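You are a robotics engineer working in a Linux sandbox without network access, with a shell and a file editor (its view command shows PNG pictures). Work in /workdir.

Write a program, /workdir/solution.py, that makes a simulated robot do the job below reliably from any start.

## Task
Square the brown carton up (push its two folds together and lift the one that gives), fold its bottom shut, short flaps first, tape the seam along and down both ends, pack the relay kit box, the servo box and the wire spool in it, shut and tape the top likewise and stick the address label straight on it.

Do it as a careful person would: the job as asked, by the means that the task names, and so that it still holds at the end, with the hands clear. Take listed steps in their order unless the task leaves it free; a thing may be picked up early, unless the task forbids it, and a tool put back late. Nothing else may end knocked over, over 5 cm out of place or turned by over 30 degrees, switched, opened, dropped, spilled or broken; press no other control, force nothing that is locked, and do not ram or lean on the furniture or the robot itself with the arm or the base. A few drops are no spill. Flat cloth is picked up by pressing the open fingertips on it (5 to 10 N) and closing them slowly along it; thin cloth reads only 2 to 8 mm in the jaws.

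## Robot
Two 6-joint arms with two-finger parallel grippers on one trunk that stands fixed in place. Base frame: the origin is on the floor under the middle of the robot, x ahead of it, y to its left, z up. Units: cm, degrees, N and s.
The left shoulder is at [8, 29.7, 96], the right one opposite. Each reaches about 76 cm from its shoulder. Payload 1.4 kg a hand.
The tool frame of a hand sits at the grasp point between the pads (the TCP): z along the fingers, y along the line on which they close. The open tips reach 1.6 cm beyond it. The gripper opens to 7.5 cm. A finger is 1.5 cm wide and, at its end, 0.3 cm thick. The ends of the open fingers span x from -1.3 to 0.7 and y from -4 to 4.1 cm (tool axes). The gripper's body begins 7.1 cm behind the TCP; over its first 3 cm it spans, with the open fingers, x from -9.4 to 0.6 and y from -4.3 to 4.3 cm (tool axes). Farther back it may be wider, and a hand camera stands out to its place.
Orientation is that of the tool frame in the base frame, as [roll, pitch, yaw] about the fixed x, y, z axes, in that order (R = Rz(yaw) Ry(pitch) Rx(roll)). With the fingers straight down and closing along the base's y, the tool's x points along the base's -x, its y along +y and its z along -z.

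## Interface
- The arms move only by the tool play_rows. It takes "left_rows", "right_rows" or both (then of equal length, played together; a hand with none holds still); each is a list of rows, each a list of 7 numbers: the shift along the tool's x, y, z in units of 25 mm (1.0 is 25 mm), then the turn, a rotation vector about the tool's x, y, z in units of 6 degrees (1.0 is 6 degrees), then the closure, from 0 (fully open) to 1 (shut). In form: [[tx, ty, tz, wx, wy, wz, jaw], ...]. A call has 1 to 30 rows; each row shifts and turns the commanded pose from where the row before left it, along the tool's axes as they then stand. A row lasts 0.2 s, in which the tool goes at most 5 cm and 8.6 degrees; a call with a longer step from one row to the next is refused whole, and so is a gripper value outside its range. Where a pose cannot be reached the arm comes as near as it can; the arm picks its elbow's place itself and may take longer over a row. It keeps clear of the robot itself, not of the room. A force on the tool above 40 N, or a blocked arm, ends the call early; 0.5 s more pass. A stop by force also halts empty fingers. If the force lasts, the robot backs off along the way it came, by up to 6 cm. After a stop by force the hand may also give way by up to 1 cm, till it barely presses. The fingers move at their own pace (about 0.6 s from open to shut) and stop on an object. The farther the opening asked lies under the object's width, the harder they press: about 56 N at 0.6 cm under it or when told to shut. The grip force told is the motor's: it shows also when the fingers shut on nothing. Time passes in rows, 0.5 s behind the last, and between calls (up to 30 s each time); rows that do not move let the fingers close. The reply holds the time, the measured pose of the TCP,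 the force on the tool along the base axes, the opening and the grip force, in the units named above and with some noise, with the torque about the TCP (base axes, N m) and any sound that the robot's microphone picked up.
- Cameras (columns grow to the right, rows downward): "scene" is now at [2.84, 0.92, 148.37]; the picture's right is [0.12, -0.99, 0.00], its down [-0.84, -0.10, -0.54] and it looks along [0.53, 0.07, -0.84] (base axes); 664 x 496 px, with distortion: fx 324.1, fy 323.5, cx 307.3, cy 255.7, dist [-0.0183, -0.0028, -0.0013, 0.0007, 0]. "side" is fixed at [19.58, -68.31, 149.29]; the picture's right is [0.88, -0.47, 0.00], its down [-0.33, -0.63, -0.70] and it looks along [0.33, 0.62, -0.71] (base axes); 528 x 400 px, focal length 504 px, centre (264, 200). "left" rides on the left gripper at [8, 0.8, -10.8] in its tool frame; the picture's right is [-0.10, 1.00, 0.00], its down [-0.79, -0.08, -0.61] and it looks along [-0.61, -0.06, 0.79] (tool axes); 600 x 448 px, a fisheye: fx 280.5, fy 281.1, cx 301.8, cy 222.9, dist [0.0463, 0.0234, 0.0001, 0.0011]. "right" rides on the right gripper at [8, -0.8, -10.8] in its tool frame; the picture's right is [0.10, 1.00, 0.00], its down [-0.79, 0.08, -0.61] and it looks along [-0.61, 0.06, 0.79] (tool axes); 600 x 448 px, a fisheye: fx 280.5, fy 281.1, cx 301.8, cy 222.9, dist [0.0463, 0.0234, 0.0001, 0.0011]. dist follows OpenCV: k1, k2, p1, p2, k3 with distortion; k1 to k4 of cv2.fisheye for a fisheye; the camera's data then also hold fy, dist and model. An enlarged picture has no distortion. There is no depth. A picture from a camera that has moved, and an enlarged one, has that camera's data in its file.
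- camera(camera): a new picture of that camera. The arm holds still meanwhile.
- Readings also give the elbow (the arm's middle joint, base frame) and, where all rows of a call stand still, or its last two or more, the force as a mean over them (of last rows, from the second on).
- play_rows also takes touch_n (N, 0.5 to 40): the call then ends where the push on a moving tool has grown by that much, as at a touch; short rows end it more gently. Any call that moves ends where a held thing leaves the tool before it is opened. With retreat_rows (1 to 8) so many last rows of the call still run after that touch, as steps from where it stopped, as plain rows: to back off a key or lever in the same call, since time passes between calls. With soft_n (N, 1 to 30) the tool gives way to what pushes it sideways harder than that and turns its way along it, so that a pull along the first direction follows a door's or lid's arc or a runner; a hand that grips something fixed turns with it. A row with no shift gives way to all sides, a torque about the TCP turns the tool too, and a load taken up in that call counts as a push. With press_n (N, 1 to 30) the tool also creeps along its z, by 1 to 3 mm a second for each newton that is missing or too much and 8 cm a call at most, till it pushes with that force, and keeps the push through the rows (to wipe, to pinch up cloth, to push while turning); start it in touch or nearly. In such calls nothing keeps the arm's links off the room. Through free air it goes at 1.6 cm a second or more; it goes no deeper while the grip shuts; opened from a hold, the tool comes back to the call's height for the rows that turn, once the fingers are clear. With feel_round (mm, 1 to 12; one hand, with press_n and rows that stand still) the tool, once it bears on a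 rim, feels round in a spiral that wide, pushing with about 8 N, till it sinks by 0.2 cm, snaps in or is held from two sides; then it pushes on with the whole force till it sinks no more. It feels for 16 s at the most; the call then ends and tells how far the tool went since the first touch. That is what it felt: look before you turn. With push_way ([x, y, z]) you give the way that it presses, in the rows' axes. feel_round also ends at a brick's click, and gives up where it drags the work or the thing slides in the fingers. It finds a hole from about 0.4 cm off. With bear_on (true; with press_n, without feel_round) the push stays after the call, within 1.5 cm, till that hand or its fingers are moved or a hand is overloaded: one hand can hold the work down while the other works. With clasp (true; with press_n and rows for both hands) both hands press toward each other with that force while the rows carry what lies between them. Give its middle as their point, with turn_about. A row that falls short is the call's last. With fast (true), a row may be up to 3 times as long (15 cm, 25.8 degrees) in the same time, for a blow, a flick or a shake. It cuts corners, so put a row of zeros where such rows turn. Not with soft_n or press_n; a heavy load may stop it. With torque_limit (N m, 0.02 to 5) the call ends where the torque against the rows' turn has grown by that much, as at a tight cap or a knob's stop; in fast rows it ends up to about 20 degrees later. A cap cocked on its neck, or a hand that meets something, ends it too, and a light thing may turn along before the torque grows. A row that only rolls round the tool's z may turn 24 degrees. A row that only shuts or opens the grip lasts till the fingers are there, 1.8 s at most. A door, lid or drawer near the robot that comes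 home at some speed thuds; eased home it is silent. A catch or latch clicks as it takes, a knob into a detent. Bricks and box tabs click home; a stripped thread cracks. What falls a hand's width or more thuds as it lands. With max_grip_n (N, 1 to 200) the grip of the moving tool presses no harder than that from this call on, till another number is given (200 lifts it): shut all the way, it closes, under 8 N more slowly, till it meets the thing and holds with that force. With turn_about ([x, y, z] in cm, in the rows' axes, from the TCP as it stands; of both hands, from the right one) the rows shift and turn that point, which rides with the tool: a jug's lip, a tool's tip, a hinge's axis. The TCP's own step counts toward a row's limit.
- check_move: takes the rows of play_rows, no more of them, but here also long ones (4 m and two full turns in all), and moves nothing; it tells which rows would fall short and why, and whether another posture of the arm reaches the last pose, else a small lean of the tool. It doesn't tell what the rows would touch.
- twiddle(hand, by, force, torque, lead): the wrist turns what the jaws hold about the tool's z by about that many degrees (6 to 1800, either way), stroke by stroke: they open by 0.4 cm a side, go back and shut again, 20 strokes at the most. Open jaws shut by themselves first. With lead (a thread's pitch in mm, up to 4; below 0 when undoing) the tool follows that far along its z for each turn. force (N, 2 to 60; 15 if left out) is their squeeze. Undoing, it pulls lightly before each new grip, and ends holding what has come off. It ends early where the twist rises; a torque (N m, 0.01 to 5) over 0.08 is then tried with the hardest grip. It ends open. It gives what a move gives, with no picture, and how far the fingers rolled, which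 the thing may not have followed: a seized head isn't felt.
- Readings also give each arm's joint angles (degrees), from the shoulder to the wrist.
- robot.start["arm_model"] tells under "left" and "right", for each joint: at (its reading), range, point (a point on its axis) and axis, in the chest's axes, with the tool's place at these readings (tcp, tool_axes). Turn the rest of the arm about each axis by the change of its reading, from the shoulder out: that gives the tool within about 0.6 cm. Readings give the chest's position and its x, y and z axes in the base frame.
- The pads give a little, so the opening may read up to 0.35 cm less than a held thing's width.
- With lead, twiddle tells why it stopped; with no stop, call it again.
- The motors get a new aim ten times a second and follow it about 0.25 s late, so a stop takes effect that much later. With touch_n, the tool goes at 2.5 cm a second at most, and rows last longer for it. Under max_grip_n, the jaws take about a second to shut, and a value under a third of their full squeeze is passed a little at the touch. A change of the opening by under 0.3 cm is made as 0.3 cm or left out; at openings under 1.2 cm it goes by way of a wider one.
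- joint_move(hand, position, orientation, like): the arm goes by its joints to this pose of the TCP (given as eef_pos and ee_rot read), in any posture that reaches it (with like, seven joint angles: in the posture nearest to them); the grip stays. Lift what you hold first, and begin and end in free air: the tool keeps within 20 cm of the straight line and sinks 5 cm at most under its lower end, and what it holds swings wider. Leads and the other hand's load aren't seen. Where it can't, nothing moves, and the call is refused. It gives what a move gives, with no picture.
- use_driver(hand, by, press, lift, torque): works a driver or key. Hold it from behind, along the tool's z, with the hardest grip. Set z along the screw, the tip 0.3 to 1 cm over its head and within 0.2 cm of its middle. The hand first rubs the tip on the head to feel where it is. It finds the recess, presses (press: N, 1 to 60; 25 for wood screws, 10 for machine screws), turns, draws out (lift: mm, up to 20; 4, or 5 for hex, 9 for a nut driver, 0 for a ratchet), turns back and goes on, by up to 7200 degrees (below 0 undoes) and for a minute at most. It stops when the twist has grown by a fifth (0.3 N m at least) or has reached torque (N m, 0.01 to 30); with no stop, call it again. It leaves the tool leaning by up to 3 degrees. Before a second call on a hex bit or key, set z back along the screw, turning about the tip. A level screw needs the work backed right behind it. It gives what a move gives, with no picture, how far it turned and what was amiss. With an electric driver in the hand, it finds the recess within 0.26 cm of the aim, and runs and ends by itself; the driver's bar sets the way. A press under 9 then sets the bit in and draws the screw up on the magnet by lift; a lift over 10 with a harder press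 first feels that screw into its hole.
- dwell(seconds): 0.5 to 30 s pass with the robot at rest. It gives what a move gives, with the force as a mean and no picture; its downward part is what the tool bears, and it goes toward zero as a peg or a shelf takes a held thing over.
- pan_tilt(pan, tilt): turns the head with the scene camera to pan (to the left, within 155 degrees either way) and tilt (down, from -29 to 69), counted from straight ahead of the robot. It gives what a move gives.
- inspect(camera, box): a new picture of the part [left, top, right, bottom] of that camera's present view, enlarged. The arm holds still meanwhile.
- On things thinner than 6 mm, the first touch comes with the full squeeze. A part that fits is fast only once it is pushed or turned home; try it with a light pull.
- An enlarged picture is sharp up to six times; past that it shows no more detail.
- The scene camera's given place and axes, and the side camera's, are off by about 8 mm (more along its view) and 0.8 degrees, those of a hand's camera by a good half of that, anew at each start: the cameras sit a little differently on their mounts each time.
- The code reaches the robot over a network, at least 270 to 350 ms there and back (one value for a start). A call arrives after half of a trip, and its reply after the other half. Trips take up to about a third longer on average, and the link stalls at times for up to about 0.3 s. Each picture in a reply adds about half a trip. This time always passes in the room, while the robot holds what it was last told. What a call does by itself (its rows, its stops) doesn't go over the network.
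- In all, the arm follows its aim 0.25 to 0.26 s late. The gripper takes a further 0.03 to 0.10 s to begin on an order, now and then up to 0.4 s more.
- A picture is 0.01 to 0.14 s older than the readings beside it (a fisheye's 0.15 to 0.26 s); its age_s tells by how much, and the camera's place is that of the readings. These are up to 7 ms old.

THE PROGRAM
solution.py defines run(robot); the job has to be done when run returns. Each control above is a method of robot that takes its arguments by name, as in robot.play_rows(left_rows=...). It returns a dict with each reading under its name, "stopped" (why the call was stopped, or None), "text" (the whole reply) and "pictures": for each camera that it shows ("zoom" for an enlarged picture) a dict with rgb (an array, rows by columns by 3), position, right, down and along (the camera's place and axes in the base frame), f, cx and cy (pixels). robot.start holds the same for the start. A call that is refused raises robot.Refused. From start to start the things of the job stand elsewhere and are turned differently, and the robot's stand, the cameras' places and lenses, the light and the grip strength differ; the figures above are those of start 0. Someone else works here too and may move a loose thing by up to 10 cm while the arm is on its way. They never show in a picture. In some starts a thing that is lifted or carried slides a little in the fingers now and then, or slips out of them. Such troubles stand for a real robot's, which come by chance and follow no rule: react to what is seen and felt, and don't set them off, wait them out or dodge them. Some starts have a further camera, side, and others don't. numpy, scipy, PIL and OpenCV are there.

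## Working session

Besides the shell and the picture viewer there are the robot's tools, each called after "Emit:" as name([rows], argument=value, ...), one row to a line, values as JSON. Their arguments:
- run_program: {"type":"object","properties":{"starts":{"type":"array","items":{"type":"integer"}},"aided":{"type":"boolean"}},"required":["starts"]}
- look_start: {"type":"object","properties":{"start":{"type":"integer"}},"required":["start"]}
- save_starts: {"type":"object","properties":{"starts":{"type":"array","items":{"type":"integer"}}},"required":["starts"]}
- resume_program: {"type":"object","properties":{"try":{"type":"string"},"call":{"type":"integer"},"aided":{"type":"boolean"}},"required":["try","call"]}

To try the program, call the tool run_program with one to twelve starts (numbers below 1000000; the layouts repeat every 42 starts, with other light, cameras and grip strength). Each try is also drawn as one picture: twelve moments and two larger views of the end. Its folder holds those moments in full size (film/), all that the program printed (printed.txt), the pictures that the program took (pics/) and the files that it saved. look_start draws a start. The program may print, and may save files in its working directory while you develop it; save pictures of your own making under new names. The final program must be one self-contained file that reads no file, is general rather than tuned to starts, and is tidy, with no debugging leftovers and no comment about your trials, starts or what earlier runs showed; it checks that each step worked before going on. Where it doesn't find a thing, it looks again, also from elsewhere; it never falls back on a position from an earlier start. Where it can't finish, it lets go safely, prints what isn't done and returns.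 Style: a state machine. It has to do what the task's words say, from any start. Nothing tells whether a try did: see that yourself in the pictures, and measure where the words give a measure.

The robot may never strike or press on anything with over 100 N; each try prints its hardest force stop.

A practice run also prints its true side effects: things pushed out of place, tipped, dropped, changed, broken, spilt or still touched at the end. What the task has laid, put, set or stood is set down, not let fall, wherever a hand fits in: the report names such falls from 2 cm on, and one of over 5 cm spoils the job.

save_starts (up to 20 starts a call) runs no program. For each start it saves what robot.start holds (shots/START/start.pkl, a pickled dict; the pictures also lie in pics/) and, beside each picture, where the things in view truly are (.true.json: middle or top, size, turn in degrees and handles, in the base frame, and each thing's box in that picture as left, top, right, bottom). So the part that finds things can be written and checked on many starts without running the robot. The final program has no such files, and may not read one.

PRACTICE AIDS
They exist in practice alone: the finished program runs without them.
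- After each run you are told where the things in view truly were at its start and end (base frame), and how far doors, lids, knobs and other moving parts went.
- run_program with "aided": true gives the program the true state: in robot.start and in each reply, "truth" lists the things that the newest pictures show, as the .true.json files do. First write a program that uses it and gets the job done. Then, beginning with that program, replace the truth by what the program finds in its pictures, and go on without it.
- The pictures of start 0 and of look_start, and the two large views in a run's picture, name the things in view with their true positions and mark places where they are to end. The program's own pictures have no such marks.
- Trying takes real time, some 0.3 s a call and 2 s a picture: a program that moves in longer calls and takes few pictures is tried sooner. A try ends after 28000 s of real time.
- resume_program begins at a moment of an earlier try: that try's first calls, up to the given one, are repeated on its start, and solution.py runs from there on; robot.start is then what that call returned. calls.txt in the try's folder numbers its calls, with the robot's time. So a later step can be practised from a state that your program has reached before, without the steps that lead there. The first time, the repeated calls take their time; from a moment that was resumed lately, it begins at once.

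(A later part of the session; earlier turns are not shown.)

Emit:
run_program(starts=[106,107,108,109,110,111,112,113,114,115,116,117])

```text
start 106: the program ran to its end; ended at 1465 s after 509 calls; force stops 0; side effects: none; picture: runs/075_start106/film.png
truly, at the start (base frame, cm): brown carton middle [41.1, -3.0, 74.2], turned -82.0 degrees; relay kit box middle [35.2, 17.4, 75.5], turned 98.0 degrees; brown carton inside top [36.7, -3.5, 81.8], turned -82.0 degrees; servo box middle [27.3, 16.8, 75.7], turned -101.0 degrees; wire spool middle [40.2, 29.6, 75.6], turned 48.0 degrees; address label middle [52.5, 20.4, 81.5], turned -93.0 degrees; brown carton left bottom flap middle [32.3, -1.1, 74.8], turned to 0.0 degrees (shut 90.0, open 0.0); brown carton front bottom flap middle [32.3, -4.1, 74.2], turned to 0.0 degrees (shut 90.0, open 0.0); brown carton left wall middle [40.7, 0.0, 74.8], turned to 2.0 degrees (shut 90.0, open 0.0); brown carton back bottom flap middle [34.3, -19.0, 75.1], turned to 0.0 degrees (shut 90.0, open 0.0); label feeder middle [55.1, 20.3, 77.7], turned -93.0 degrees; brown carton right bottom flap middle [35.0, -21.9, 74.4], turned to -0.0 degrees (shut 90.0, open 0.0); brown carton back wall middle [43.1, -17.8, 75.1], turned to 178.0 degrees (shut 90.0, open 0.0); brown carton left top flap middle [49.1, 1.1, 74.8], turned to 0.0 degrees (shut 90.0, open 0.0); brown carton right wall middle [43.5, -20.8, 74.4], turned to 2.0 degrees (shut 90.0, open 0.0); brown carton front top flap middle [49.9, -1.8, 74.2], turned to 0.0 degrees (shut 90.0, open 0.0)
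truly, at the end (base frame, cm): brown carton middle [49.4, -7.6, 79.2], turned -46.0 degrees; relay kit box middle [42.7, -6.2, 76.2], turned 138.0 degrees; brown carton inside top [43.9, -13.0, 74.8], turned -46.0 degrees; servo box middle [40.0, -15.3, 76.3], turned -47.0 degrees; wire spool middle [48.3, -12.7, 76.3], turned 150.0 degrees; address label middle [41.9, -14.4, 84.5], turned -135.0 degrees
truly, parts that move: brown carton left bottom flap turns from 90 (shut) to 0 (open) degrees: 0 at the start, 0 to 147.4 on the way, 89.7 at the end; brown carton front bottom flap turns from 90 (shut) to 0 (open) degrees: 0 at the start, -0.2 to 90.4 on the way, 90 at the end; brown carton left wall turns from 90 (shut) to 0 (open) degrees: 2 at the start, 2 to 135 on the way, 88.6 at the end; brown carton back bottom flap turns from 90 (shut) to 0 (open) degrees: 0 at the start, -16.9 to 90.4 on the way, 90 at the end; brown carton right bottom flap turns from 90 (shut) to 0 (open) degrees: -0 at the start, -0 to 151.3 on the way, 89.7 at the end; brown carton back wall turns from 90 (shut) to 0 (open) degrees: 178 at the start, 45 to 178 on the way, 91.4 at the end; brown carton left top flap turns from 90 (shut) to 0 (open) degrees: 0 at the start, -3.2 to 143.6 on the way, 90 at the end; brown carton right wall turns from 90 (shut) to 0 (open) degrees: 2 at the start, 2 to 135 on the way, 88.6 at the end
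Done: the label is 0 degrees off the seam.

start 107: the program ran to its end; ended at 1554 s after 540 calls; force stops 0; side effects: none; picture: runs/075_start107/film.png
truly, at the start (base frame, cm): brown carton middle [39.5, -8.5, 74.2], turned -90.0 degrees; relay kit box middle [41.6, 21.1, 75.5], turned -92.0 degrees; brown carton inside top [35.0, -8.5, 81.8], turned -90.0 degrees; servo box middle [25.5, 7.0, 75.7], turned 37.0 degrees; wire spool middle [27.4, 26.7, 75.6], turned 25.0 degrees; address label middle [50.5, 12.5, 81.5], turned -90.0 degrees; label feeder middle [53.1, 12.5, 77.7], turned -90.0 degrees; brown carton left bottom flap middle [31.0, -5.5, 74.8], turned to 0.0 degrees (shut 90.0, open 0.0); brown carton front bottom flap middle [30.6, -8.5, 74.2], turned to 0.0 degrees (shut 90.0, open 0.0); brown carton back bottom flap middle [30.6, -23.5, 75.1], turned to 0.0 degrees (shut 90.0, open 0.0); brown carton left wall middle [39.5, -5.5, 74.8], turned to 2.0 degrees (shut 90.0, open 0.0); brown carton right bottom flap middle [31.0, -26.5, 74.4], turned to -0.0 degrees (shut 90.0, open 0.0); brown carton back wall middle [39.5, -23.5, 75.1], turned to 178.0 degrees (shut 90.0, open 0.0); brown carton right wall middle [39.5, -26.5, 74.4], turned to 2.0 degrees (shut 90.0, open 0.0); brown carton left top flap middle [48.0, -5.5, 74.8], turned to 0.0 degrees (shut 90.0, open 0.0); brown carton front top flap middle [48.4, -8.5, 74.2], turned to 0.0 degrees (shut 90.0, open 0.0)
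truly, at the end (base frame, cm): brown carton middle [51.0, -8.3, 79.2], turned -38.0 degrees; relay kit box middle [53.4, -15.3, 76.2], turned -40.0 degrees; brown carton inside top [46.3, -14.3, 74.8], turned -38.0 degrees; servo box middle [43.4, -16.5, 76.3], turned -39.0 degrees; wire spool middle [47.1, -10.1, 76.2], turned -7.0 degrees; address label middle [47.9, -12.2, 84.5], turned -128.0 degrees
truly, parts that move: brown carton left bottom flap turns from 90 (shut) to 0 (open) degrees: 0 at the start, 0 to 141.9 on the way, 89.7 at the end; brown carton front bottom flap turns from 90 (shut) to 0 (open) degrees: 0 at the start, -5.2 to 90.3 on the way, 90 at the end; brown carton back bottom flap turns from 90 (shut) to 0 (open) degrees: 0 at the start, -16.3 to 90.3 on the way, 90 at the end; brown carton left wall turns from 90 (shut) to 0 (open) degrees: 2 at the start, 2 to 135 on the way, 89 at the end; brown carton right bottom flap turns from 90 (shut) to 0 (open) degrees: -0 at the start, -0 to 147.8 on the way, 89.7 at the end; brown carton back wall turns from 90 (shut) to 0 (open) degrees: 178 at the start, 45 to 178 on the way, 91 at the end; brown carton right wall turns from 90 (shut) to 0 (open) degrees: 2 at the start, 2 to 135 on the way, 89 at the end; brown carton left top flap turns from 90 (shut) to 0 (open) degrees: 0 at the start, -1.4 to 138.6 on the way, 90 at the end
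Done: the label is 1 degrees off the seam.

start 108: the program ran to its end; ended at 1635 s after 572 calls; force stops 0; side effects: none; picture: runs/075_start108/film.png
truly, at the start (base frame, cm): brown carton middle [46.8, -8.3, 74.2], turned -90.0 degrees; relay kit box middle [55.4, 9.2, 75.5], turned -66.0 degrees; brown carton inside top [42.3, -8.3, 81.8], turned -90.0 degrees; servo box middle [41.0, 9.3, 75.7], turned -10.0 degrees; wire spool middle [37.3, 18.3, 75.6], turned 134.0 degrees; address label middle [66.5, 7.9, 81.5], turned -65.0 degrees; brown carton back bottom flap middle [37.9, -23.3, 75.1], turned to 0.0 degrees (shut 90.0, open 0.0); brown carton front bottom flap middle [37.9, -8.3, 74.2], turned to 0.0 degrees (shut 90.0, open 0.0); brown carton back wall middle [46.8, -23.2, 75.1], turned to 178.0 degrees (shut 90.0, open 0.0); brown carton left bottom flap middle [38.3, -5.3, 74.8], turned to 0.0 degrees (shut 90.0, open 0.0); brown carton left wall middle [46.7, -5.2, 74.8], turned to 2.0 degrees (shut 90.0, open 0.0); brown carton back top flap middle [55.7, -23.2, 75.1], turned to 0.0 degrees (shut 90.0, open 0.0); brown carton front top flap middle [55.6, -8.2, 74.2], turned to 0.0 degrees (shut 90.0, open 0.0); brown carton left top flap middle [55.2, -5.2, 74.8], turned to 0.0 degrees (shut 90.0, open 0.0); red tape gun middle [54.0, -40.7, 76.9], turned -2.0 degrees; label feeder middle [68.9, 9.0, 77.7], turned -65.0 degrees
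truly, at the end (base frame, cm): brown carton middle [50.2, -9.9, 79.2], turned -49.0 degrees; relay kit box middle [43.4, -8.5, 76.2], turned -48.0 degrees; brown carton inside top [44.4, -14.9, 74.8], turned -49.0 degrees; servo box middle [40.4, -16.6, 76.3], turned -51.0 degrees; wire spool middle [49.8, -14.9, 76.3], turned -98.0 degrees; address label middle [42.7, -16.8, 84.5], turned -139.0 degrees
truly, parts that move: brown carton back bottom flap turns from 90 (shut) to 0 (open) degrees: 0 at the start, -14.4 to 90.3 on the way, 90 at the end; brown carton front bottom flap turns from 90 (shut) to 0 (open) degrees: 0 at the start, -3.2 to 90.3 on the way, 90 at the end; brown carton back wall turns from 90 (shut) to 0 (open) degrees: 178 at the start, 45 to 178 on the way, 90.6 at the end; brown carton left bottom flap turns from 90 (shut) to 0 (open) degrees: 0 at the start, -2.4 to 140.1 on the way, 89.7 at the end; brown carton left wall turns from 90 (shut) to 0 (open) degrees: 2 at the start, 2 to 135 on the way, 89.4 at the end; brown carton back top flap turns from 90 (shut) to 0 (open) degrees: 0 at the start, -0.8 to 90.3 on the way, 90 at the end; brown carton front top flap turns from 90 (shut) to 0 (open) degrees: 0 at the start, -17.5 to 90.3 on the way, 90.2 at the end; brown carton left top flap turns from 90 (shut) to 0 (open) degrees: 0 at the start, -0.7 to 141.3 on the way, 89.9 at the end
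pick: the relay kit box was missed
Done: the label is 0 degrees off the seam.

start 109: the program ran to its end; ended at 1626 s after 582 calls; force stops 0; side effects: none; picture: runs/075_start109/film.png
truly, at the start (base frame, cm): brown carton middle [49.5, -3.5, 74.2], turned -90.0 degrees; relay kit box middle [51.0, 13.0, 75.5], turned -76.0 degrees; brown carton inside top [45.0, -3.5, 81.8], turned -90.0 degrees; servo box middle [35.4, 14.6, 75.7], turned -153.0 degrees; wire spool middle [40.2, 26.9, 75.6], turned 135.0 degrees; address label middle [60.5, 17.5, 81.5], turned -90.0 degrees; brown carton front bottom flap middle [40.6, -3.5, 74.2], turned to 0.0 degrees (shut 90.0, open 0.0); brown carton back bottom flap middle [40.6, -18.5, 75.1], turned to 0.0 degrees (shut 90.0, open 0.0); brown carton left bottom flap middle [41.0, -0.5, 74.8], turned to 0.0 degrees (shut 90.0, open 0.0); brown carton right bottom flap middle [41.0, -21.5, 74.4], turned to -0.0 degrees (shut 90.0, open 0.0); brown carton back wall middle [49.5, -18.5, 75.1], turned to 178.0 degrees (shut 90.0, open 0.0); brown carton left wall middle [49.5, -0.5, 74.8], turned to 2.0 degrees (shut 90.0, open 0.0); brown carton right wall middle [49.5, -21.5, 74.4], turned to 2.0 degrees (shut 90.0, open 0.0); brown carton left top flap middle [58.0, -0.5, 74.8], turned to 0.0 degrees (shut 90.0, open 0.0); brown carton front top flap middle [58.4, -3.5, 74.2], turned to 0.0 degrees (shut 90.0, open 0.0); brown carton back top flap middle [58.4, -18.5, 75.1], turned to 0.0 degrees (shut 90.0, open 0.0)
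truly, at the end (base frame, cm): brown carton middle [51.3, -6.6, 79.2], turned -43.0 degrees; relay kit box middle [53.1, -13.9, 76.2], turned -46.0 degrees; brown carton inside top [46.1, -12.2, 74.8], turned -43.0 degrees; servo box middle [44.3, -16.1, 76.3], turned -43.0 degrees; wire spool middle [48.0, -7.9, 76.2], turned 101.0 degrees; address label middle [44.7, -13.6, 84.5], turned -133.0 degrees
truly, parts that move: brown carton front bottom flap turns from 90 (shut) to 0 (open) degrees: 0 at the start, -5.1 to 90.4 on the way, 90 at the end; brown carton back bottom flap turns from 90 (shut) to 0 (open) degrees: 0 at the start, -11.1 to 90.4 on the way, 90 at the end; brown carton left bottom flap turns from 90 (shut) to 0 (open) degrees: 0 at the start, -2.8 to 150.4 on the way, 89.7 at the end; brown carton right bottom flap turns from 90 (shut) to 0 (open) degrees: -0 at the start, -0 to 149.3 on the way, 89.7 at the end; brown carton back wall turns from 90 (shut) to 0 (open) degrees: 178 at the start, 45 to 178 on the way, 91.6 at the end; brown carton left wall turns from 90 (shut) to 0 (open) degrees: 2 at the start, 2 to 135 on the way, 88.4 at the end; brown carton right wall turns from 90 (shut) to 0 (open) degrees: 2 at the start, 2 to 135 on the way, 88.4 at the end; brown carton left top flap turns from 90 (shut) to 0 (open) degrees: 0 at the start, -0.1 to 144.2 on the way, 90 at the end
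Done: the label is 0 degrees off the seam.

start 110: the program ran to its end; ended at 1596 s after 585 calls; force stops 2, the hardest at 40 N; side effects: none; picture: runs/075_start110/film.png
truly, at the start (base frame, cm): relay kit box middle [46.6, 16.2, 75.5], turned -15.0 degrees; brown carton inside top [49.3, -5.8, 81.8], turned -131.0 degrees; servo box middle [34.2, 1.1, 75.7], turned -91.0 degrees; wire spool middle [36.7, 9.1, 75.6], turned 179.0 degrees; address label middle [64.6, 14.1, 81.5], turned -73.0 degrees; brown carton back bottom flap middle [36.2, -14.3, 75.1], turned to 0.0 degrees (shut 90.0, open 0.0); brown carton right bottom flap middle [34.6, -16.9, 74.4], turned to -0.0 degrees (shut 90.0, open 0.0); brown carton back wall middle [43.0, -20.1, 75.1], turned to 178.0 degrees (shut 90.0, open 0.0); brown carton right wall middle [41.0, -22.4, 74.4], turned to 2.0 degrees (shut 90.0, open 0.0); brown carton front bottom flap middle [46.0, -2.9, 74.2], turned to 0.0 degrees (shut 90.0, open 0.0); brown carton left bottom flap middle [48.2, -0.9, 74.8], turned to 0.0 degrees (shut 90.0, open 0.0); brown carton left wall middle [54.7, -6.4, 74.8], turned to 2.0 degrees (shut 90.0, open 0.0); brown carton back top flap middle [49.7, -25.9, 75.1], turned to 0.0 degrees (shut 90.0, open 0.0); brown carton right top flap middle [47.5, -27.9, 74.4], turned to -0.0 degrees (shut 90.0, open 0.0); brown carton front top flap middle [59.5, -14.5, 74.2], turned to 0.0 degrees (shut 90.0, open 0.0); label feeder middle [67.1, 14.9, 77.7], turned -73.0 degrees
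truly, at the end (base frame, cm): brown carton middle [38.0, -22.5, 86.6], turned -55.0 degrees; relay kit box middle [46.6, 16.2, 75.5], turned -15.0 degrees; brown carton inside top [44.3, -18.1, 91.1], turned -55.0 degrees; servo box middle [34.1, 1.2, 75.7], turned -90.0 degrees; wire spool middle [36.7, 9.1, 75.6], turned 179.0 degrees; address label middle [64.6, 14.1, 81.5], turned -73.0 degrees
truly, parts that move: brown carton back bottom flap turns from 90 (shut) to 0 (open) degrees: 0 at the start, -30 to 90.4 on the way, 90.3 at the end; brown carton right bottom flap turns from 90 (shut) to 0 (open) degrees: -0 at the start, -0.1 to 153.1 on the way, 92.1 at the end; brown carton back wall turns from 90 (shut) to 0 (open) degrees: 178 at the start, 54.4 to 178 on the way, 92.6 at the end; brown carton right wall turns from 90 (shut) to 0 (open) degrees: 2 at the start, 2 to 125.6 on the way, 87.4 at the end; brown carton front bottom flap turns from 90 (shut) to 0 (open) degrees: 0 at the start, -30.7 to 90.4 on the way, 90.3 at the end; brown carton left bottom flap turns from 90 (shut) to 0 (open) degrees: 0 at the start, -12.1 to 143.4 on the way, 90 at the end; brown carton left wall turns from 90 (shut) to 0 (open) degrees: 2 at the start, 2 to 125.6 on the way, 87.4 at the end; brown carton back top flap turns from 90 (shut) to 0 (open) degrees: 0 at the start, 0 to 16.2 on the way, 6.7 at the end
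fold_long: a long flap springs back too far
tape: the tape is not laid all along
tape: the tape is not laid all along
tape: the tape is not laid all along
tape: the tape is not laid all along
Not done: the step "tape" and those after it.

start 111: the program ran to its end; ended at 226 s after 158 calls; force stops 0; side effects: none; picture: runs/075_start111/film.png
truly, at the start (base frame, cm): brown carton middle [47.9, 23.5, 74.2], turned -26.0 degrees; relay kit box middle [18.9, 44.7, 75.5], turned -36.0 degrees; brown carton inside top [45.9, 19.5, 81.8], turned -26.0 degrees; servo box middle [25.6, 34.9, 75.7], turned 122.0 degrees; wire spool middle [32.7, 47.5, 75.6], turned 126.0 degrees; address label middle [42.4, 52.9, 81.5], turned -72.0 degrees; label feeder middle [44.9, 53.7, 77.7], turned -72.0 degrees; brown carton left bottom flap middle [41.4, 17.2, 74.8], turned to 0.0 degrees (shut 90.0, open 0.0); brown carton left top flap middle [49.0, 32.4, 74.8], turned to 0.0 degrees (shut 90.0, open 0.0); brown carton front bottom flap middle [44.0, 15.5, 74.2], turned to 0.0 degrees (shut 90.0, open 0.0); brown carton front top flap middle [51.8, 31.4, 74.2], turned to 0.0 degrees (shut 90.0, open 0.0); brown carton left wall middle [45.2, 24.8, 74.8], turned to 2.0 degrees (shut 90.0, open 0.0); brown carton back bottom flap middle [57.4, 8.8, 75.1], turned to 0.0 degrees (shut 90.0, open 0.0); brown carton right bottom flap middle [60.3, 7.9, 74.4], turned to -0.0 degrees (shut 90.0, open 0.0); brown carton back wall middle [61.3, 16.8, 75.1], turned to 178.0 degrees (shut 90.0, open 0.0); brown carton back top flap middle [65.3, 24.8, 75.1], turned to 0.0 degrees (shut 90.0, open 0.0)
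truly, at the end (base frame, cm): brown carton middle [47.9, 23.5, 74.2], turned -26.0 degrees; relay kit box middle [18.9, 44.7, 75.5], turned -36.0 degrees; brown carton inside top [45.9, 19.5, 81.8], turned -26.0 degrees; servo box middle [25.6, 34.9, 75.7], turned 122.0 degrees; wire spool middle [32.7, 47.5, 75.6], turned 126.0 degrees; address label middle [42.4, 52.9, 81.5], turned -72.0 degrees
truly, parts that move: brown carton left bottom flap turns from 90 (shut) to 0 (open) degrees: 0 at the start, 0 to 0 on the way, 0 at the end; brown carton left top flap turns from 90 (shut) to 0 (open) degrees: 0 at the start, 0 to 0 on the way, 0 at the end; brown carton front bottom flap turns from 90 (shut) to 0 (open) degrees: 0 at the start, 0 to 0 on the way, 0 at the end; brown carton front top flap turns from 90 (shut) to 0 (open) degrees: 0 at the start, 0 to 0 on the way, 0 at the end; brown carton left wall turns from 90 (shut) to 0 (open) degrees: 2 at the start, 2 to 2 on the way, 2 at the end; brown carton back bottom flap turns from 90 (shut) to 0 (open) degrees: 0 at the start, 0 to 0 on the way, 0 at the end; brown carton right bottom flap turns from 90 (shut) to 0 (open) degrees: -0 at the start, -0 to -0 on the way, -0 at the end; brown carton back wall turns from 90 (shut) to 0 (open) degrees: 178 at the start, 178 to 178 on the way, 178 at the end
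survey: the relay kit box is not to be seen
survey: the relay kit box is not to be seen
survey: the relay kit box is not to be seen
survey: the relay kit box is not to be seen
Not done: the step "survey" and those after it.

start 112: the program ran to its end; ended at 963 s after 328 calls; force stops 0; side effects: none; picture: runs/075_start112/film.png
truly, at the start (base frame, cm): brown carton middle [34.4, -4.5, 74.2], turned -69.0 degrees; relay kit box middle [34.5, 34.5, 75.5], turned 58.0 degrees; brown carton inside top [30.2, -6.0, 81.8], turned -69.0 degrees; servo box middle [24.9, 19.8, 75.7], turned 87.0 degrees; wire spool middle [58.1, 17.8, 75.6], turned 157.0 degrees; address label middle [41.0, 19.7, 81.5], turned -87.0 degrees; brown carton left bottom flap middle [25.4, -4.6, 74.8], turned to 0.0 degrees (shut 90.0, open 0.0); brown carton left wall middle [33.4, -1.7, 74.8], turned to 2.0 degrees (shut 90.0, open 0.0); brown carton front bottom flap middle [26.1, -7.6, 74.2], turned to 0.0 degrees (shut 90.0, open 0.0); brown carton left top flap middle [41.3, 1.3, 74.8], turned to 0.0 degrees (shut 90.0, open 0.0); brown carton front top flap middle [42.7, -1.3, 74.2], turned to 0.0 degrees (shut 90.0, open 0.0); label feeder middle [43.6, 19.9, 77.7], turned -87.0 degrees; brown carton back bottom flap middle [31.4, -21.6, 75.1], turned to 0.0 degrees (shut 90.0, open 0.0); brown carton back wall middle [39.7, -18.5, 75.1], turned to 178.0 degrees (shut 90.0, open 0.0); brown carton right bottom flap middle [32.8, -24.3, 74.4], turned to -0.0 degrees (shut 90.0, open 0.0); brown carton right wall middle [40.8, -21.3, 74.4], turned to 2.0 degrees (shut 90.0, open 0.0)
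truly, at the end (base frame, cm): brown carton middle [50.9, -10.8, 74.2], turned -95.0 degrees; relay kit box middle [34.5, 34.5, 75.5], turned 58.0 degrees; brown carton inside top [46.4, -10.3, 81.8], turned -95.0 degrees; servo box middle [24.9, 19.8, 75.7], turned 87.0 degrees; wire spool middle [58.1, 17.8, 75.6], turned 157.0 degrees; address label middle [41.0, 19.7, 81.5], turned -87.0 degrees
truly, parts that move: brown carton left bottom flap turns from 90 (shut) to 0 (open) degrees: 0 at the start, -0.9 to 144.6 on the way, 89.8 at the end; brown carton left wall turns from 90 (shut) to 0 (open) degrees: 2 at the start, 2 to 135 on the way, 88.7 at the end; brown carton front bottom flap turns from 90 (shut) to 0 (open) degrees: 0 at the start, -2.3 to 90.3 on the way, 90.1 at the end; brown carton left top flap turns from 90 (shut) to 0 (open) degrees: 0 at the start, 0 to 45.9 on the way, 23 at the end; brown carton front top flap turns from 90 (shut) to 0 (open) degrees: 0 at the start, -1.3 to 3.6 on the way, -0.2 at the end; brown carton back bottom flap turns from 90 (shut) to 0 (open) degrees: 0 at the start, -13.6 to 90.3 on the way, 89.9 at the end; brown carton back wall turns from 90 (shut) to 0 (open) degrees: 178 at the start, 45 to 178 on the way, 91.3 at the end; brown carton right bottom flap turns from 90 (shut) to 0 (open) degrees: -0 at the start, -0 to 147.3 on the way, 89.8 at the end
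turn_over: the carton did not tip over
stand_up: the flap was missed
stand_up: the flap was missed
stand_up: the flap was missed
stand_up: the flap was missed
Not done: the step "stand_up" and those after it.

start 113: the program ran to its end; ended at 1502 s after 524 calls; force stops 0; side effects: none; picture: runs/075_start113/film.png
truly, at the start (base frame, cm): relay kit box middle [42.1, 11.1, 75.5], turned -83.0 degrees; brown carton inside top [40.8, -9.6, 81.8], turned -112.0 degrees; servo box middle [39.7, 28.8, 75.7], turned 168.0 degrees; wire spool middle [31.8, 9.0, 75.6], turned 112.0 degrees; address label middle [56.6, 15.8, 81.5], turned -100.0 degrees; brown carton back bottom flap middle [31.0, -21.8, 75.1], turned to 0.0 degrees (shut 90.0, open 0.0); brown carton back wall middle [39.2, -25.2, 75.1], turned to 178.0 degrees (shut 90.0, open 0.0); brown carton front bottom flap middle [36.7, -7.9, 74.2], turned to 0.0 degrees (shut 90.0, open 0.0); brown carton left bottom flap middle [38.2, -5.3, 74.8], turned to 0.0 degrees (shut 90.0, open 0.0); brown carton left wall middle [46.0, -8.5, 74.8], turned to 2.0 degrees (shut 90.0, open 0.0); brown carton back top flap middle [47.4, -28.5, 75.1], turned to 0.0 degrees (shut 90.0, open 0.0); brown carton front top flap middle [53.1, -14.7, 74.2], turned to 0.0 degrees (shut 90.0, open 0.0); brown carton left top flap middle [53.9, -11.7, 74.8], turned to 0.0 degrees (shut 90.0, open 0.0); red tape gun middle [49.2, -44.8, 76.9], turned 11.0 degrees; label feeder middle [59.2, 15.3, 77.7], turned -100.0 degrees; leaflet middle [77.4, -24.6, 87.3], turned -91.0 degrees
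truly, at the end (base frame, cm): brown carton middle [48.9, -6.9, 79.2], turned -43.0 degrees; relay kit box middle [49.8, -13.6, 76.2], turned -45.0 degrees; brown carton inside top [43.6, -12.5, 74.8], turned -43.0 degrees; servo box middle [39.8, -15.0, 76.3], turned 136.0 degrees; wire spool middle [44.5, -8.2, 76.2], turned 30.0 degrees; address label middle [45.6, -10.1, 84.5], turned -132.0 degrees
truly, parts that move: brown carton back bottom flap turns from 90 (shut) to 0 (open) degrees: 0 at the start, -16.3 to 90.3 on the way, 90 at the end; brown carton back wall turns from 90 (shut) to 0 (open) degrees: 178 at the start, 45 to 178 on the way, 91.4 at the end; brown carton front bottom flap turns from 90 (shut) to 0 (open) degrees: 0 at the start, -4.1 to 90.3 on the way, 90 at the end; brown carton left bottom flap turns from 90 (shut) to 0 (open) degrees: 0 at the start, 0 to 144.9 on the way, 89.7 at the end; brown carton left wall turns from 90 (shut) to 0 (open) degrees: 2 at the start, 2 to 135 on the way, 88.6 at the end; brown carton back top flap turns from 90 (shut) to 0 (open) degrees: 0 at the start, -2.1 to 90.3 on the way, 90 at the end; brown carton front top flap turns from 90 (shut) to 0 (open) degrees: 0 at the start, -13.1 to 90.3 on the way, 90.3 at the end; brown carton left top flap turns from 90 (shut) to 0 (open) degrees: 0 at the start, -2.5 to 144.8 on the way, 90 at the end
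Done: the label is 3 degrees off the seam.

start 114: the program ran to its end; ended at 1586 s after 553 calls; force stops 0; side effects: none; picture: runs/075_start114/film.png
truly, at the start (base frame, cm): brown carton middle [48.8, -8.9, 74.2], turned -97.0 degrees; relay kit box middle [30.7, 24.6, 75.5], turned 87.0 degrees; brown carton inside top [44.4, -8.3, 81.8], turned -97.0 degrees; servo box middle [39.5, 6.4, 75.7], turned -3.0 degrees; wire spool middle [45.4, 26.1, 75.6], turned 29.0 degrees; address label middle [55.5, 12.5, 81.5], turned -90.0 degrees; brown carton left bottom flap middle [40.8, -4.8, 74.8], turned to 0.0 degrees (shut 90.0, open 0.0); brown carton front bottom flap middle [40.0, -7.8, 74.2], turned to 0.0 degrees (shut 90.0, open 0.0); label feeder middle [58.1, 12.5, 77.7], turned -90.0 degrees; brown carton back bottom flap middle [38.1, -22.6, 75.1], turned to 0.0 degrees (shut 90.0, open 0.0); brown carton right bottom flap middle [38.1, -25.7, 74.4], turned to -0.0 degrees (shut 90.0, open 0.0); brown carton left wall middle [49.2, -5.9, 74.8], turned to 2.0 degrees (shut 90.0, open 0.0); brown carton back wall middle [46.9, -23.8, 75.1], turned to 178.0 degrees (shut 90.0, open 0.0); brown carton right wall middle [46.5, -26.8, 74.4], turned to 2.0 degrees (shut 90.0, open 0.0); brown carton left top flap middle [57.6, -7.0, 74.8], turned to 0.0 degrees (shut 90.0, open 0.0); brown carton front top flap middle [57.6, -10.0, 74.2], turned to 0.0 degrees (shut 90.0, open 0.0)
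truly, at the end (base frame, cm): brown carton middle [49.8, -6.7, 79.2], turned -48.0 degrees; relay kit box middle [50.3, -14.0, 76.2], turned 131.0 degrees; brown carton inside top [44.1, -11.8, 74.8], turned -48.0 degrees; servo box middle [40.8, -13.9, 76.3], turned -55.0 degrees; wire spool middle [45.8, -8.1, 76.2], turned -28.0 degrees; address label middle [46.3, -10.1, 84.6], turned -137.0 degrees
truly, parts that move: brown carton left bottom flap turns from 90 (shut) to 0 (open) degrees: 0 at the start, 0 to 150.8 on the way, 89.7 at the end; brown carton front bottom flap turns from 90 (shut) to 0 (open) degrees: 0 at the start, -3.9 to 90.4 on the way, 90 at the end; brown carton back bottom flap turns from 90 (shut) to 0 (open) degrees: 0 at the start, -13 to 90.4 on the way, 90 at the end; brown carton right bottom flap turns from 90 (shut) to 0 (open) degrees: -0 at the start, -0 to 150.4 on the way, 89.7 at the end; brown carton left wall turns from 90 (shut) to 0 (open) degrees: 2 at the start, 2 to 135 on the way, 88 at the end; brown carton back wall turns from 90 (shut) to 0 (open) degrees: 178 at the start, 45 to 178 on the way, 92 at the end; brown carton right wall turns from 90 (shut) to 0 (open) degrees: 2 at the start, 2 to 135 on the way, 88 at the end; brown carton left top flap turns from 90 (shut) to 0 (open) degrees: 0 at the start, 0 to 144.2 on the way, 90 at the end
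Done: the label is 4 degrees off the seam.

start 115: the program ran to its end; ended at 1687 s after 615 calls; force stops 0; side effects: none; picture: runs/075_start115/film.png
truly, at the start (base frame, cm): brown carton middle [49.8, -7.1, 74.2], turned -75.0 degrees; relay kit box middle [46.3, 28.3, 75.5], turned 28.0 degrees; brown carton inside top [45.5, -8.3, 81.8], turned -75.0 degrees; servo box middle [56.4, 21.2, 75.7], turned 19.0 degrees; wire spool middle [55.1, 13.0, 75.6], turned -80.0 degrees; address label middle [65.9, 16.4, 81.5], turned -86.0 degrees; brown carton left bottom flap middle [40.8, -6.4, 74.8], turned to 0.0 degrees (shut 90.0, open 0.0); brown carton front bottom flap middle [41.2, -9.4, 74.2], turned to 0.0 degrees (shut 90.0, open 0.0); brown carton left wall middle [49.0, -4.2, 74.8], turned to 2.0 degrees (shut 90.0, open 0.0); brown carton back bottom flap middle [45.0, -23.9, 75.1], turned to 0.0 degrees (shut 90.0, open 0.0); brown carton back wall middle [53.6, -21.6, 75.1], turned to 178.0 degrees (shut 90.0, open 0.0); brown carton left top flap middle [57.2, -2.0, 74.8], turned to 0.0 degrees (shut 90.0, open 0.0); brown carton front top flap middle [58.4, -4.8, 74.2], turned to 0.0 degrees (shut 90.0, open 0.0); brown carton back top flap middle [62.2, -19.3, 75.1], turned to 0.0 degrees (shut 90.0, open 0.0); label feeder middle [68.5, 16.6, 77.7], turned -86.0 degrees
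truly, at the end (base frame, cm): brown carton middle [49.7, -1.9, 79.2], turned -42.0 degrees; brown carton inside top [44.5, -7.6, 74.8], turned -42.0 degrees; servo box middle [41.2, -10.3, 76.3], turned -45.0 degrees; wire spool middle [45.5, -3.5, 76.2], turned 5.0 degrees; address label middle [42.7, -9.0, 84.5], turned -131.0 degrees
truly, parts that move: brown carton left bottom flap turns from 90 (shut) to 0 (open) degrees: 0 at the start, 0 to 145.1 on the way, 89.7 at the end; brown carton front bottom flap turns from 90 (shut) to 0 (open) degrees: 0 at the start, -5.6 to 90.3 on the way, 90 at the end; brown carton left wall turns from 90 (shut) to 0 (open) degrees: 2 at the start, 2 to 135 on the way, 88.1 at the end; brown carton back bottom flap turns from 90 (shut) to 0 (open) degrees: 0 at the start, -13.2 to 90.4 on the way, 90 at the end; brown carton back wall turns from 90 (shut) to 0 (open) degrees: 178 at the start, 45 to 178 on the way, 91.9 at the end; brown carton left top flap turns from 90 (shut) to 0 (open) degrees: 0 at the start, -2 to 136.3 on the way, 89.9 at the end; brown carton front top flap turns from 90 (shut) to 0 (open) degrees: 0 at the start, -15.6 to 90.3 on the way, 90.3 at the end; brown carton back top flap turns from 90 (shut) to 0 (open) degrees: 0 at the start, -1.8 to 90.3 on the way, 89.9 at the end
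square_up: the carton stayed flat
Done: the label is 1 degrees off the seam.

start 116: the program ran to its end; ended at 1621 s after 575 calls; force stops 1, the hardest at 73 N; side effects: none; picture: runs/075_start116/film.png
truly, at the start (base frame, cm): brown carton middle [40.5, -2.3, 74.2], turned -82.0 degrees; relay kit box middle [42.0, 28.3, 75.5], turned 84.0 degrees; brown carton inside top [36.1, -2.9, 81.8], turned -82.0 degrees; servo box middle [40.0, 15.7, 75.7], turned -109.0 degrees; wire spool middle [50.9, 27.4, 75.6], turned -2.0 degrees; address label middle [63.3, 26.4, 81.5], turned -73.0 degrees; brown carton left bottom flap middle [31.7, -0.5, 74.8], turned to 0.0 degrees (shut 90.0, open 0.0); brown carton front bottom flap middle [31.7, -3.5, 74.2], turned to 0.0 degrees (shut 90.0, open 0.0); brown carton back bottom flap middle [33.8, -18.4, 75.1], turned to 0.0 degrees (shut 90.0, open 0.0); brown carton left wall middle [40.1, 0.7, 74.8], turned to 2.0 degrees (shut 90.0, open 0.0); brown carton right bottom flap middle [34.6, -21.3, 74.4], turned to -0.0 degrees (shut 90.0, open 0.0); brown carton back wall middle [42.6, -17.1, 75.1], turned to 178.0 degrees (shut 90.0, open 0.0); brown carton right wall middle [43.0, -20.1, 74.4], turned to 2.0 degrees (shut 90.0, open 0.0); brown carton left top flap middle [48.5, 1.9, 74.8], turned to 0.0 degrees (shut 90.0, open 0.0); brown carton front top flap middle [49.3, -1.0, 74.2], turned to 0.0 degrees (shut 90.0, open 0.0); brown carton back top flap middle [51.4, -15.9, 75.1], turned to 0.0 degrees (shut 90.0, open 0.0)
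truly, at the end (base frame, cm): brown carton middle [48.9, -4.2, 79.2], turned -35.0 degrees; relay kit box middle [41.9, -4.4, 76.2], turned 146.0 degrees; brown carton inside top [44.5, -10.5, 74.8], turned -35.0 degrees; servo box middle [41.8, -13.1, 76.3], turned 146.0 degrees; wire spool middle [49.3, -9.5, 76.3], turned 35.0 degrees; address label middle [46.1, -7.9, 84.6], turned -125.0 degrees
truly, parts that move: brown carton left bottom flap turns from 90 (shut) to 0 (open) degrees: 0 at the start, -0.5 to 146.1 on the way, 89.7 at the end; brown carton front bottom flap turns from 90 (shut) to 0 (open) degrees: 0 at the start, 0 to 90.4 on the way, 90 at the end; brown carton back bottom flap turns from 90 (shut) to 0 (open) degrees: 0 at the start, -15.9 to 90.3 on the way, 90 at the end; brown carton left wall turns from 90 (shut) to 0 (open) degrees: 2 at the start, 2 to 135 on the way, 88.3 at the end; brown carton right bottom flap turns from 90 (shut) to 0 (open) degrees: -0 at the start, -0.4 to 149.4 on the way, 89.7 at the end; brown carton back wall turns from 90 (shut) to 0 (open) degrees: 178 at the start, 45 to 178 on the way, 91.7 at the end; brown carton right wall turns from 90 (shut) to 0 (open) degrees: 2 at the start, 2 to 135 on the way, 88.3 at the end; brown carton left top flap turns from 90 (shut) to 0 (open) degrees: 0 at the start, -1.2 to 137.9 on the way, 89.9 at the end
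pick: the wire spool was missed
Done: the label is 1 degrees off the seam.

start 117: the program ran to its end; ended at 1532 s after 542 calls; force stops 0; side effects: none; picture: runs/075_start117/film.png
truly, at the start (base frame, cm): brown carton middle [47.8, -9.9, 74.2], turned -102.0 degrees; relay kit box middle [38.0, 24.9, 75.5], turned 126.0 degrees; brown carton inside top [43.4, -9.0, 81.8], turned -102.0 degrees; servo box middle [46.8, 11.5, 75.7], turned 134.0 degrees; wire spool middle [34.8, 11.2, 75.6], turned 5.0 degrees; address label middle [60.0, 12.4, 81.5], turned -102.0 degrees; brown carton back bottom flap middle [36.0, -22.8, 75.1], turned to 0.0 degrees (shut 90.0, open 0.0); brown carton front bottom flap middle [39.1, -8.1, 74.2], turned to 0.0 degrees (shut 90.0, open 0.0); brown carton left bottom flap middle [40.0, -5.2, 74.8], turned to 0.0 degrees (shut 90.0, open 0.0); brown carton right bottom flap middle [35.8, -25.8, 74.4], turned to -0.0 degrees (shut 90.0, open 0.0); brown carton back wall middle [44.7, -24.6, 75.1], turned to 178.0 degrees (shut 90.0, open 0.0); brown carton left wall middle [48.4, -6.9, 74.8], turned to 2.0 degrees (shut 90.0, open 0.0); label feeder middle [62.5, 11.9, 77.7], turned -102.0 degrees; brown carton right wall middle [44.1, -27.5, 74.4], turned to 2.0 degrees (shut 90.0, open 0.0); brown carton back top flap middle [53.4, -26.4, 75.1], turned to 0.0 degrees (shut 90.0, open 0.0); brown carton front top flap middle [56.5, -11.7, 74.2], turned to 0.0 degrees (shut 90.0, open 0.0)
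truly, at the end (base frame, cm): brown carton middle [50.5, -7.0, 79.2], turned -43.0 degrees; relay kit box middle [51.9, -14.0, 76.2], turned -48.0 degrees; brown carton inside top [45.3, -12.6, 74.8], turned -43.0 degrees; servo box middle [41.4, -14.5, 76.3], turned 134.0 degrees; wire spool middle [45.2, -7.5, 76.3], turned -53.0 degrees; address label middle [46.9, -10.4, 84.5], turned -132.0 degrees
truly, parts that move: brown carton back bottom flap turns from 90 (shut) to 0 (open) degrees: 0 at the start, -11.3 to 90.3 on the way, 90 at the end; brown carton front bottom flap turns from 90 (shut) to 0 (open) degrees: 0 at the start, -6 to 90.3 on the way, 90 at the end; brown carton left bottom flap turns from 90 (shut) to 0 (open) degrees: 0 at the start, -1 to 145 on the way, 89.7 at the end; brown carton right bottom flap turns from 90 (shut) to 0 (open) degrees: -0 at the start, -0 to 146.9 on the way, 89.7 at the end; brown carton back wall turns from 90 (shut) to 0 (open) degrees: 178 at the start, 45 to 178 on the way, 91.1 at the end; brown carton left wall turns from 90 (shut) to 0 (open) degrees: 2 at the start, 2 to 135 on the way, 88.9 at the end; brown carton right wall turns from 90 (shut) to 0 (open) degrees: 2 at the start, 2 to 135 on the way, 88.9 at the end; brown carton back top flap turns from 90 (shut) to 0 (open) degrees: 0 at the start, -1.7 to 90.3 on the way, 90 at the end
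Done: the label is 7 degrees off the seam.
```

```bash
cd /workdir
cat /tmp/mc_full1.txt | cut -c1-150; ls runs/075_start112/pics | wc -l; ls runs/075_start112/pics | tail -40 | tr '\n' ' '; head -c 600 runs/075_start112/calls.txt
```

```text
0_1 ok sq up S L L L t T (35s) up p shift p p shift p r p p r p p S L L L t P cpu57
1_1 ok sq sq up S L L L t T (38s) up p p r p p r p p S L L L t P cpu63
2_1 ok sq up S L L L t T (27s) up p p r p p r p p S L L L t P cpu62
3_1 ok sq up S L L L t T (32s) up p p r p p shift p r p p S L L L t P cpu57
4_1 ok sq sq sq sq up S L L L t T up p shift p p r p p r p p S L L L t P cpu55
5_1 ok sq up S L L L t T (25s) up p shift p p r p p r p p S L L L t P cpu42
6_1 ok sq (22s) sq up S L L L t T up p p r p p r p p S L L L t P cpu58
7_1 ok sq sq sq sq sq sq up S L L L t T up p p r p p r p p S L L L t P cpu81
8_1 ok sq up S L L L t T (27s) up p p r p p r p p S L L L t P cpu54
10_1 ok sq sq up S L L L t T up p p r p p shift p r p p S L L L t P cpu43
11_1 ok sq up S L L L t T up p shift p p r p p r p p S L L L t P cpu31
12_1 ok sq up S L L L t T (21s) up p p r p p r p p S L L L t P cpu42
13_1 ok sq sq up S L L L t T up p shift p p r p p r p p S L L L t P cpu45
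14_1 ok sq up S L L L t T (26s) up p p r p p r p p S L L L t P cpu62
15_1 ok sq (18s) sq up S L L L t T up p p r p p r p p S L L L t P cpu59
16_1 ok sq up S L L L t T (51s) up p p r p p r p p S L L L t P cpu81
17_1 ok sq sq up S L L L t T (54s) up p p r p p r p p S L L L t P cpu99
18_1 ok sq (25s) sq (21s) sq up S L L L t T up p p r p p r p p S L L L t P cpu100
19_1 ok sq up S L L L t T up p shift p p r p p r p p S L L L t P cpu50
20_1 ok sq (34s) sq (36s) sq (38s) sq (39s) up S L L L t T up p shift p p r p p r p p S L L L t P cpu193
21_1 ok sq sq up [-0.6] S L L L t T (15s) up p p shift p r p p shift (45s) p r p p S L L L t P cpu134
22_1 ok sq up S L L L t T up p p r p p r p p S L L L t P cpu35
23_1 ok sq up S L L L t T up p p r p p r p p S L L L t P cpu33
24_1 ok sq up S L L L t T (28s) up p nudge p shift p p r p p r p p S L L L t <return_gun: there is no room to move the gun> P cpu56
25_1 ok sq sq up S L L L t T (26s) up p p r p p r p p S L L L t P cpu54
26_1 FAIL sq sq up S L L L t T <turn_over: there is no room to work on the carton> (27s) T up p p r <turn_round: there is no room to turn the carton r
28_1 ok sq sq up S L L L t T up p p r p p r p p S L L L t P cpu42
29_1 ok sq up S L L L t T up p p r p p r p p S L L L t P cpu29
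30_1 ok sq sq up S L L L t T up p p r p p r p p S L L L t P cpu50
31_1 ok sq (19s) sq up S L L L t T (33s) up p p shift p r p p r p p S L L L t P cpu92
32_1 ok sq up S L L L t T up p p r p p r p p S L L L t P cpu32
33_1 ok sq up S L L L t T up p p shift p r p p r p p S L L L t P cpu34
34_1 ok sq sq up S L L L t T (29s) up p shift p p r p p r p p S L L L t P cpu60
35_1 ok sq (15s) sq up S L L L t T up p [0.0] p r p p r p p S L L L t P cpu54
36_1 ok sq (18s) sq up S L L L t T (32s) up p p r p p r p p S L L L t P cpu73
37_1 ok sq sq up S L L L t T (20s) up p p r p p r p p S L L L t P cpu47
38_1 ok sq sq up S L L L t T up p shift p p r p p r p p S L L L t P cpu50
39_1 ok sq sq up S L L L t T up p p r p p r p p S L L L t P cpu47
40_1 ok sq sq up S L L L t T up p shift p p r p p r p p S L L L t P cpu45
41_1 ok sq up S L L L t T up p shift p p r p p r p p S L L L t P cpu32
154
301_zoom.json 301_zoom.png 303_zoom.json 303_zoom.png 309_zoom.json 309_zoom.png 310_zoom.json 310_zoom.png 313_zoom.json 313_zoom.png 318_zoom.json 318_zoom.png 320_zoom.json 320_zoom.png 327_zoom.json 327_zoom.png 329_zoom.json 329_zoom.png 337_zoom.json 337_zoom.png 338_zoom.json 338_zoom.png 340_zoom.json 340_zoom.png 349_zoom.json 349_zoom.png 350_zoom.json 350_zoom.png 352_zoom.json 352_zoom.png 360_zoom.json 360_zoom.png 361_zoom.json 361_zoom.png 363_zoom.json 363_zoom.png 372_zoom.json 372_zoom.png 373_zoom.json 373_zoom.png 1 4.8 s play_rows
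2 6.3 s pan_tilt
3 6.6 s camera
4 8.4 s pan_tilt
5 8.8 s camera
6 10.8 s pan_tilt
7 11.1 s camera
8 13.4 s pan_tilt
9 13.8 s camera
10 15.9 s inspect
11 23.8 s play_rows
12 25.2 s play_rows
13 25.5 s camera
14 29.2 s play_rows
15 29.5 s camera
16 35.0 s play_rows
17 35.4 s camera
18 39.0 s play_rows
19 39.4 s camera
20 42.3 s play_rows
21 42.6 s camera
22 49.0 s play_rows
23 49.4 s camera
24 53.0 s play_rows
25 53.4 s camera
26 58.5 s play_rows
27 58.8 s inspect
28 67.1 s play_rows
29 67.5 s camera
30 70.2 s play_rows
31 70.5 s camera
32 75.5 s play_rows
33 75.8 s camera
34 8
```

View /workdir/runs/075_start112/film.png

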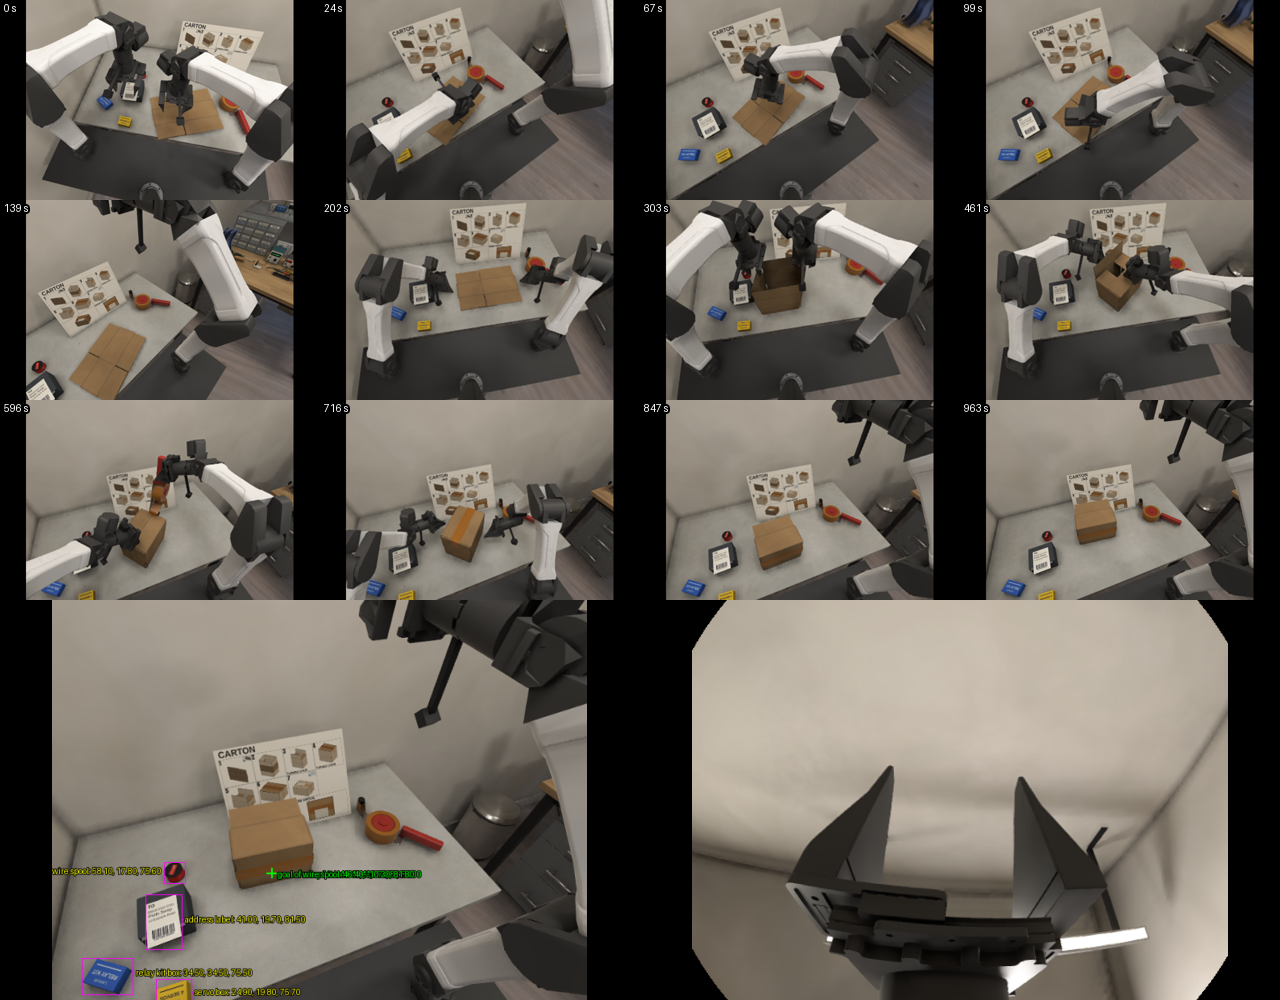

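```bash
cd /workdir && R=runs/075_start112; ls $R/pics/*.png | xargs -n1 basename | tr '\n' ' '; sed -n 225,300p $R/calls.txt | tr '\n' ';'; cat tools/mont.py
```

```text
000_left.png 000_right.png 000_scene.png 000_side.png 004_scene.png 006_scene.png 008_scene.png 010_scene.png 011_zoom.png 015_left.png 018_left.png 021_left.png 023_left.png 026_left.png 029_left.png 031_left.png 034_zoom.png 037_right.png 039_right.png 042_right.png 044_right.png 047_right.png 050_right.png 053_right.png 056_zoom.png 057_zoom.png 060_right.png 074_scene.png 075_zoom.png 080_scene.png 081_zoom.png 091_zoom.png 094_zoom.png 127_zoom.png 130_zoom.png 140_zoom.png 143_zoom.png 153_zoom.png 155_zoom.png 164_zoom.png 166_zoom.png 174_zoom.png 177_zoom.png 195_zoom.png 197_zoom.png 216_zoom.png 218_scene.png 219_zoom.png 221_right.png 231_scene.png 232_zoom.png 234_zoom.png 250_zoom.png 285_zoom.png 288_zoom.png 293_zoom.png 295_zoom.png 301_zoom.png 303_zoom.png 309_zoom.png 310_zoom.png 313_zoom.png 318_zoom.png 320_zoom.png 327_zoom.png 329_zoom.png 337_zoom.png 338_zoom.png 340_zoom.png 349_zoom.png 350_zoom.png 352_zoom.png 360_zoom.png 361_zoom.png 363_zoom.png 372_zoom.png 373_zoom.png 225 637.4 s play_rows;226 638.7 s play_rows;227 639.7 s play_rows;228 641.0 s play_rows;229 642.9 s play_rows;230 645.1 s play_rows;231 647.5 s play_rows;232 650.4 s play_rows;233 652.5 s play_rows;234 655.1 s play_rows;235 657.4 s play_rows;236 661.7 s play_rows;237 665.8 s play_rows;238 673.0 s play_rows;239 676.7 s play_rows;240 681.0 s play_rows;241 684.0 s play_rows;242 685.9 s play_rows;243 687.7 s play_rows;244 694.2 s play_rows;245 694.5 s inspect;246 715.6 s play_rows;247 716.0 s inspect;248 719.2 s play_rows;249 723.9 s play_rows;250 726.8 s play_rows;251 733.0 s play_rows;252 733.3 s inspect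;253 741.9 s play_rows;254 742.2 s inspect;255 745.2 s play_rows;256 749.9 s play_rows;257 752.6 s play_rows;258 758.3 s play_rows;259 758.7 s inspect;260 766.4 s play_rows;261 766.7 s inspect;262 769.2 s play_rows;263 776.1 s play_rows;264 780.1 s play_rows;265 782.8 s play_rows;266 789.2 s play_rows;267 789.5 s inspect;268 792.0 s inspect;269 800.2 s play_rows;270 800.6 s inspect;271 803.1 s play_rows;272 807.4 s play_rows;273 809.8 s play_rows;274 816.2 s play_rows;275 816.5 s inspect;276 824.2 s play_rows;277 824.5 s inspect;278 827.1 s play_rows;279 834.0 s play_rows;280 837.9 s play_rows;281 840.5 s play_rows;282 846.9 s play_rows;283 847.3 s inspect;284 855.4 s play_rows;285 855.8 s inspect;286 858.5 s play_rows;287 860.3 s play_rows;288 862.1 s play_rows;289 864.0 s play_rows;290 865.8 s play_rows;291 867.3 s play_rows;292 872.9 s play_rows;293 873.2 s inspect;294 876.1 s inspect;295 883.7 s play_rows;296 884.0 s inspect;297 886.8 s play_rows;298 888.7 s play_rows;299 890.5 s play_rows;300 892.4 s play_rows;import sys,cv2,numpy as np
out=sys.argv[1]; cols=int(sys.argv[2]); sc=float(sys.argv[3]); fs=sys.argv[4:]
ims=[cv2.imread(f) for f in fs]
h=max(i.shape[0] for i in ims); w=max(i.shape[1] for i in ims)
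h=int(h*sc); w=int(w*sc)
rows=(len(ims)+cols-1)//cols
M=np.zeros((rows*h,cols*w,3),np.uint8)
for k,(i,f) in enumerate(zip(ims,fs)):
    s=min(h/i.shape[0],w/i.shape[1])
    i=cv2.resize(i,None,fx=s,fy=s,interpolation=cv2.INTER_AREA if s<1 else cv2.INTER_CUBIC)[:h,:w].copy()
    cv2.putText(i,'/'.join(f.split('/')[-3:]).replace('/pics','').replace('.png','')[-34:],(3,14),0,0.45,(0,255,255),1)
    M[k//cols*h:k//cols*h+i.shape[0],k%cols*w:k%cols*w+i.shape[1]]=i
cv2.imwrite(out,M)
```

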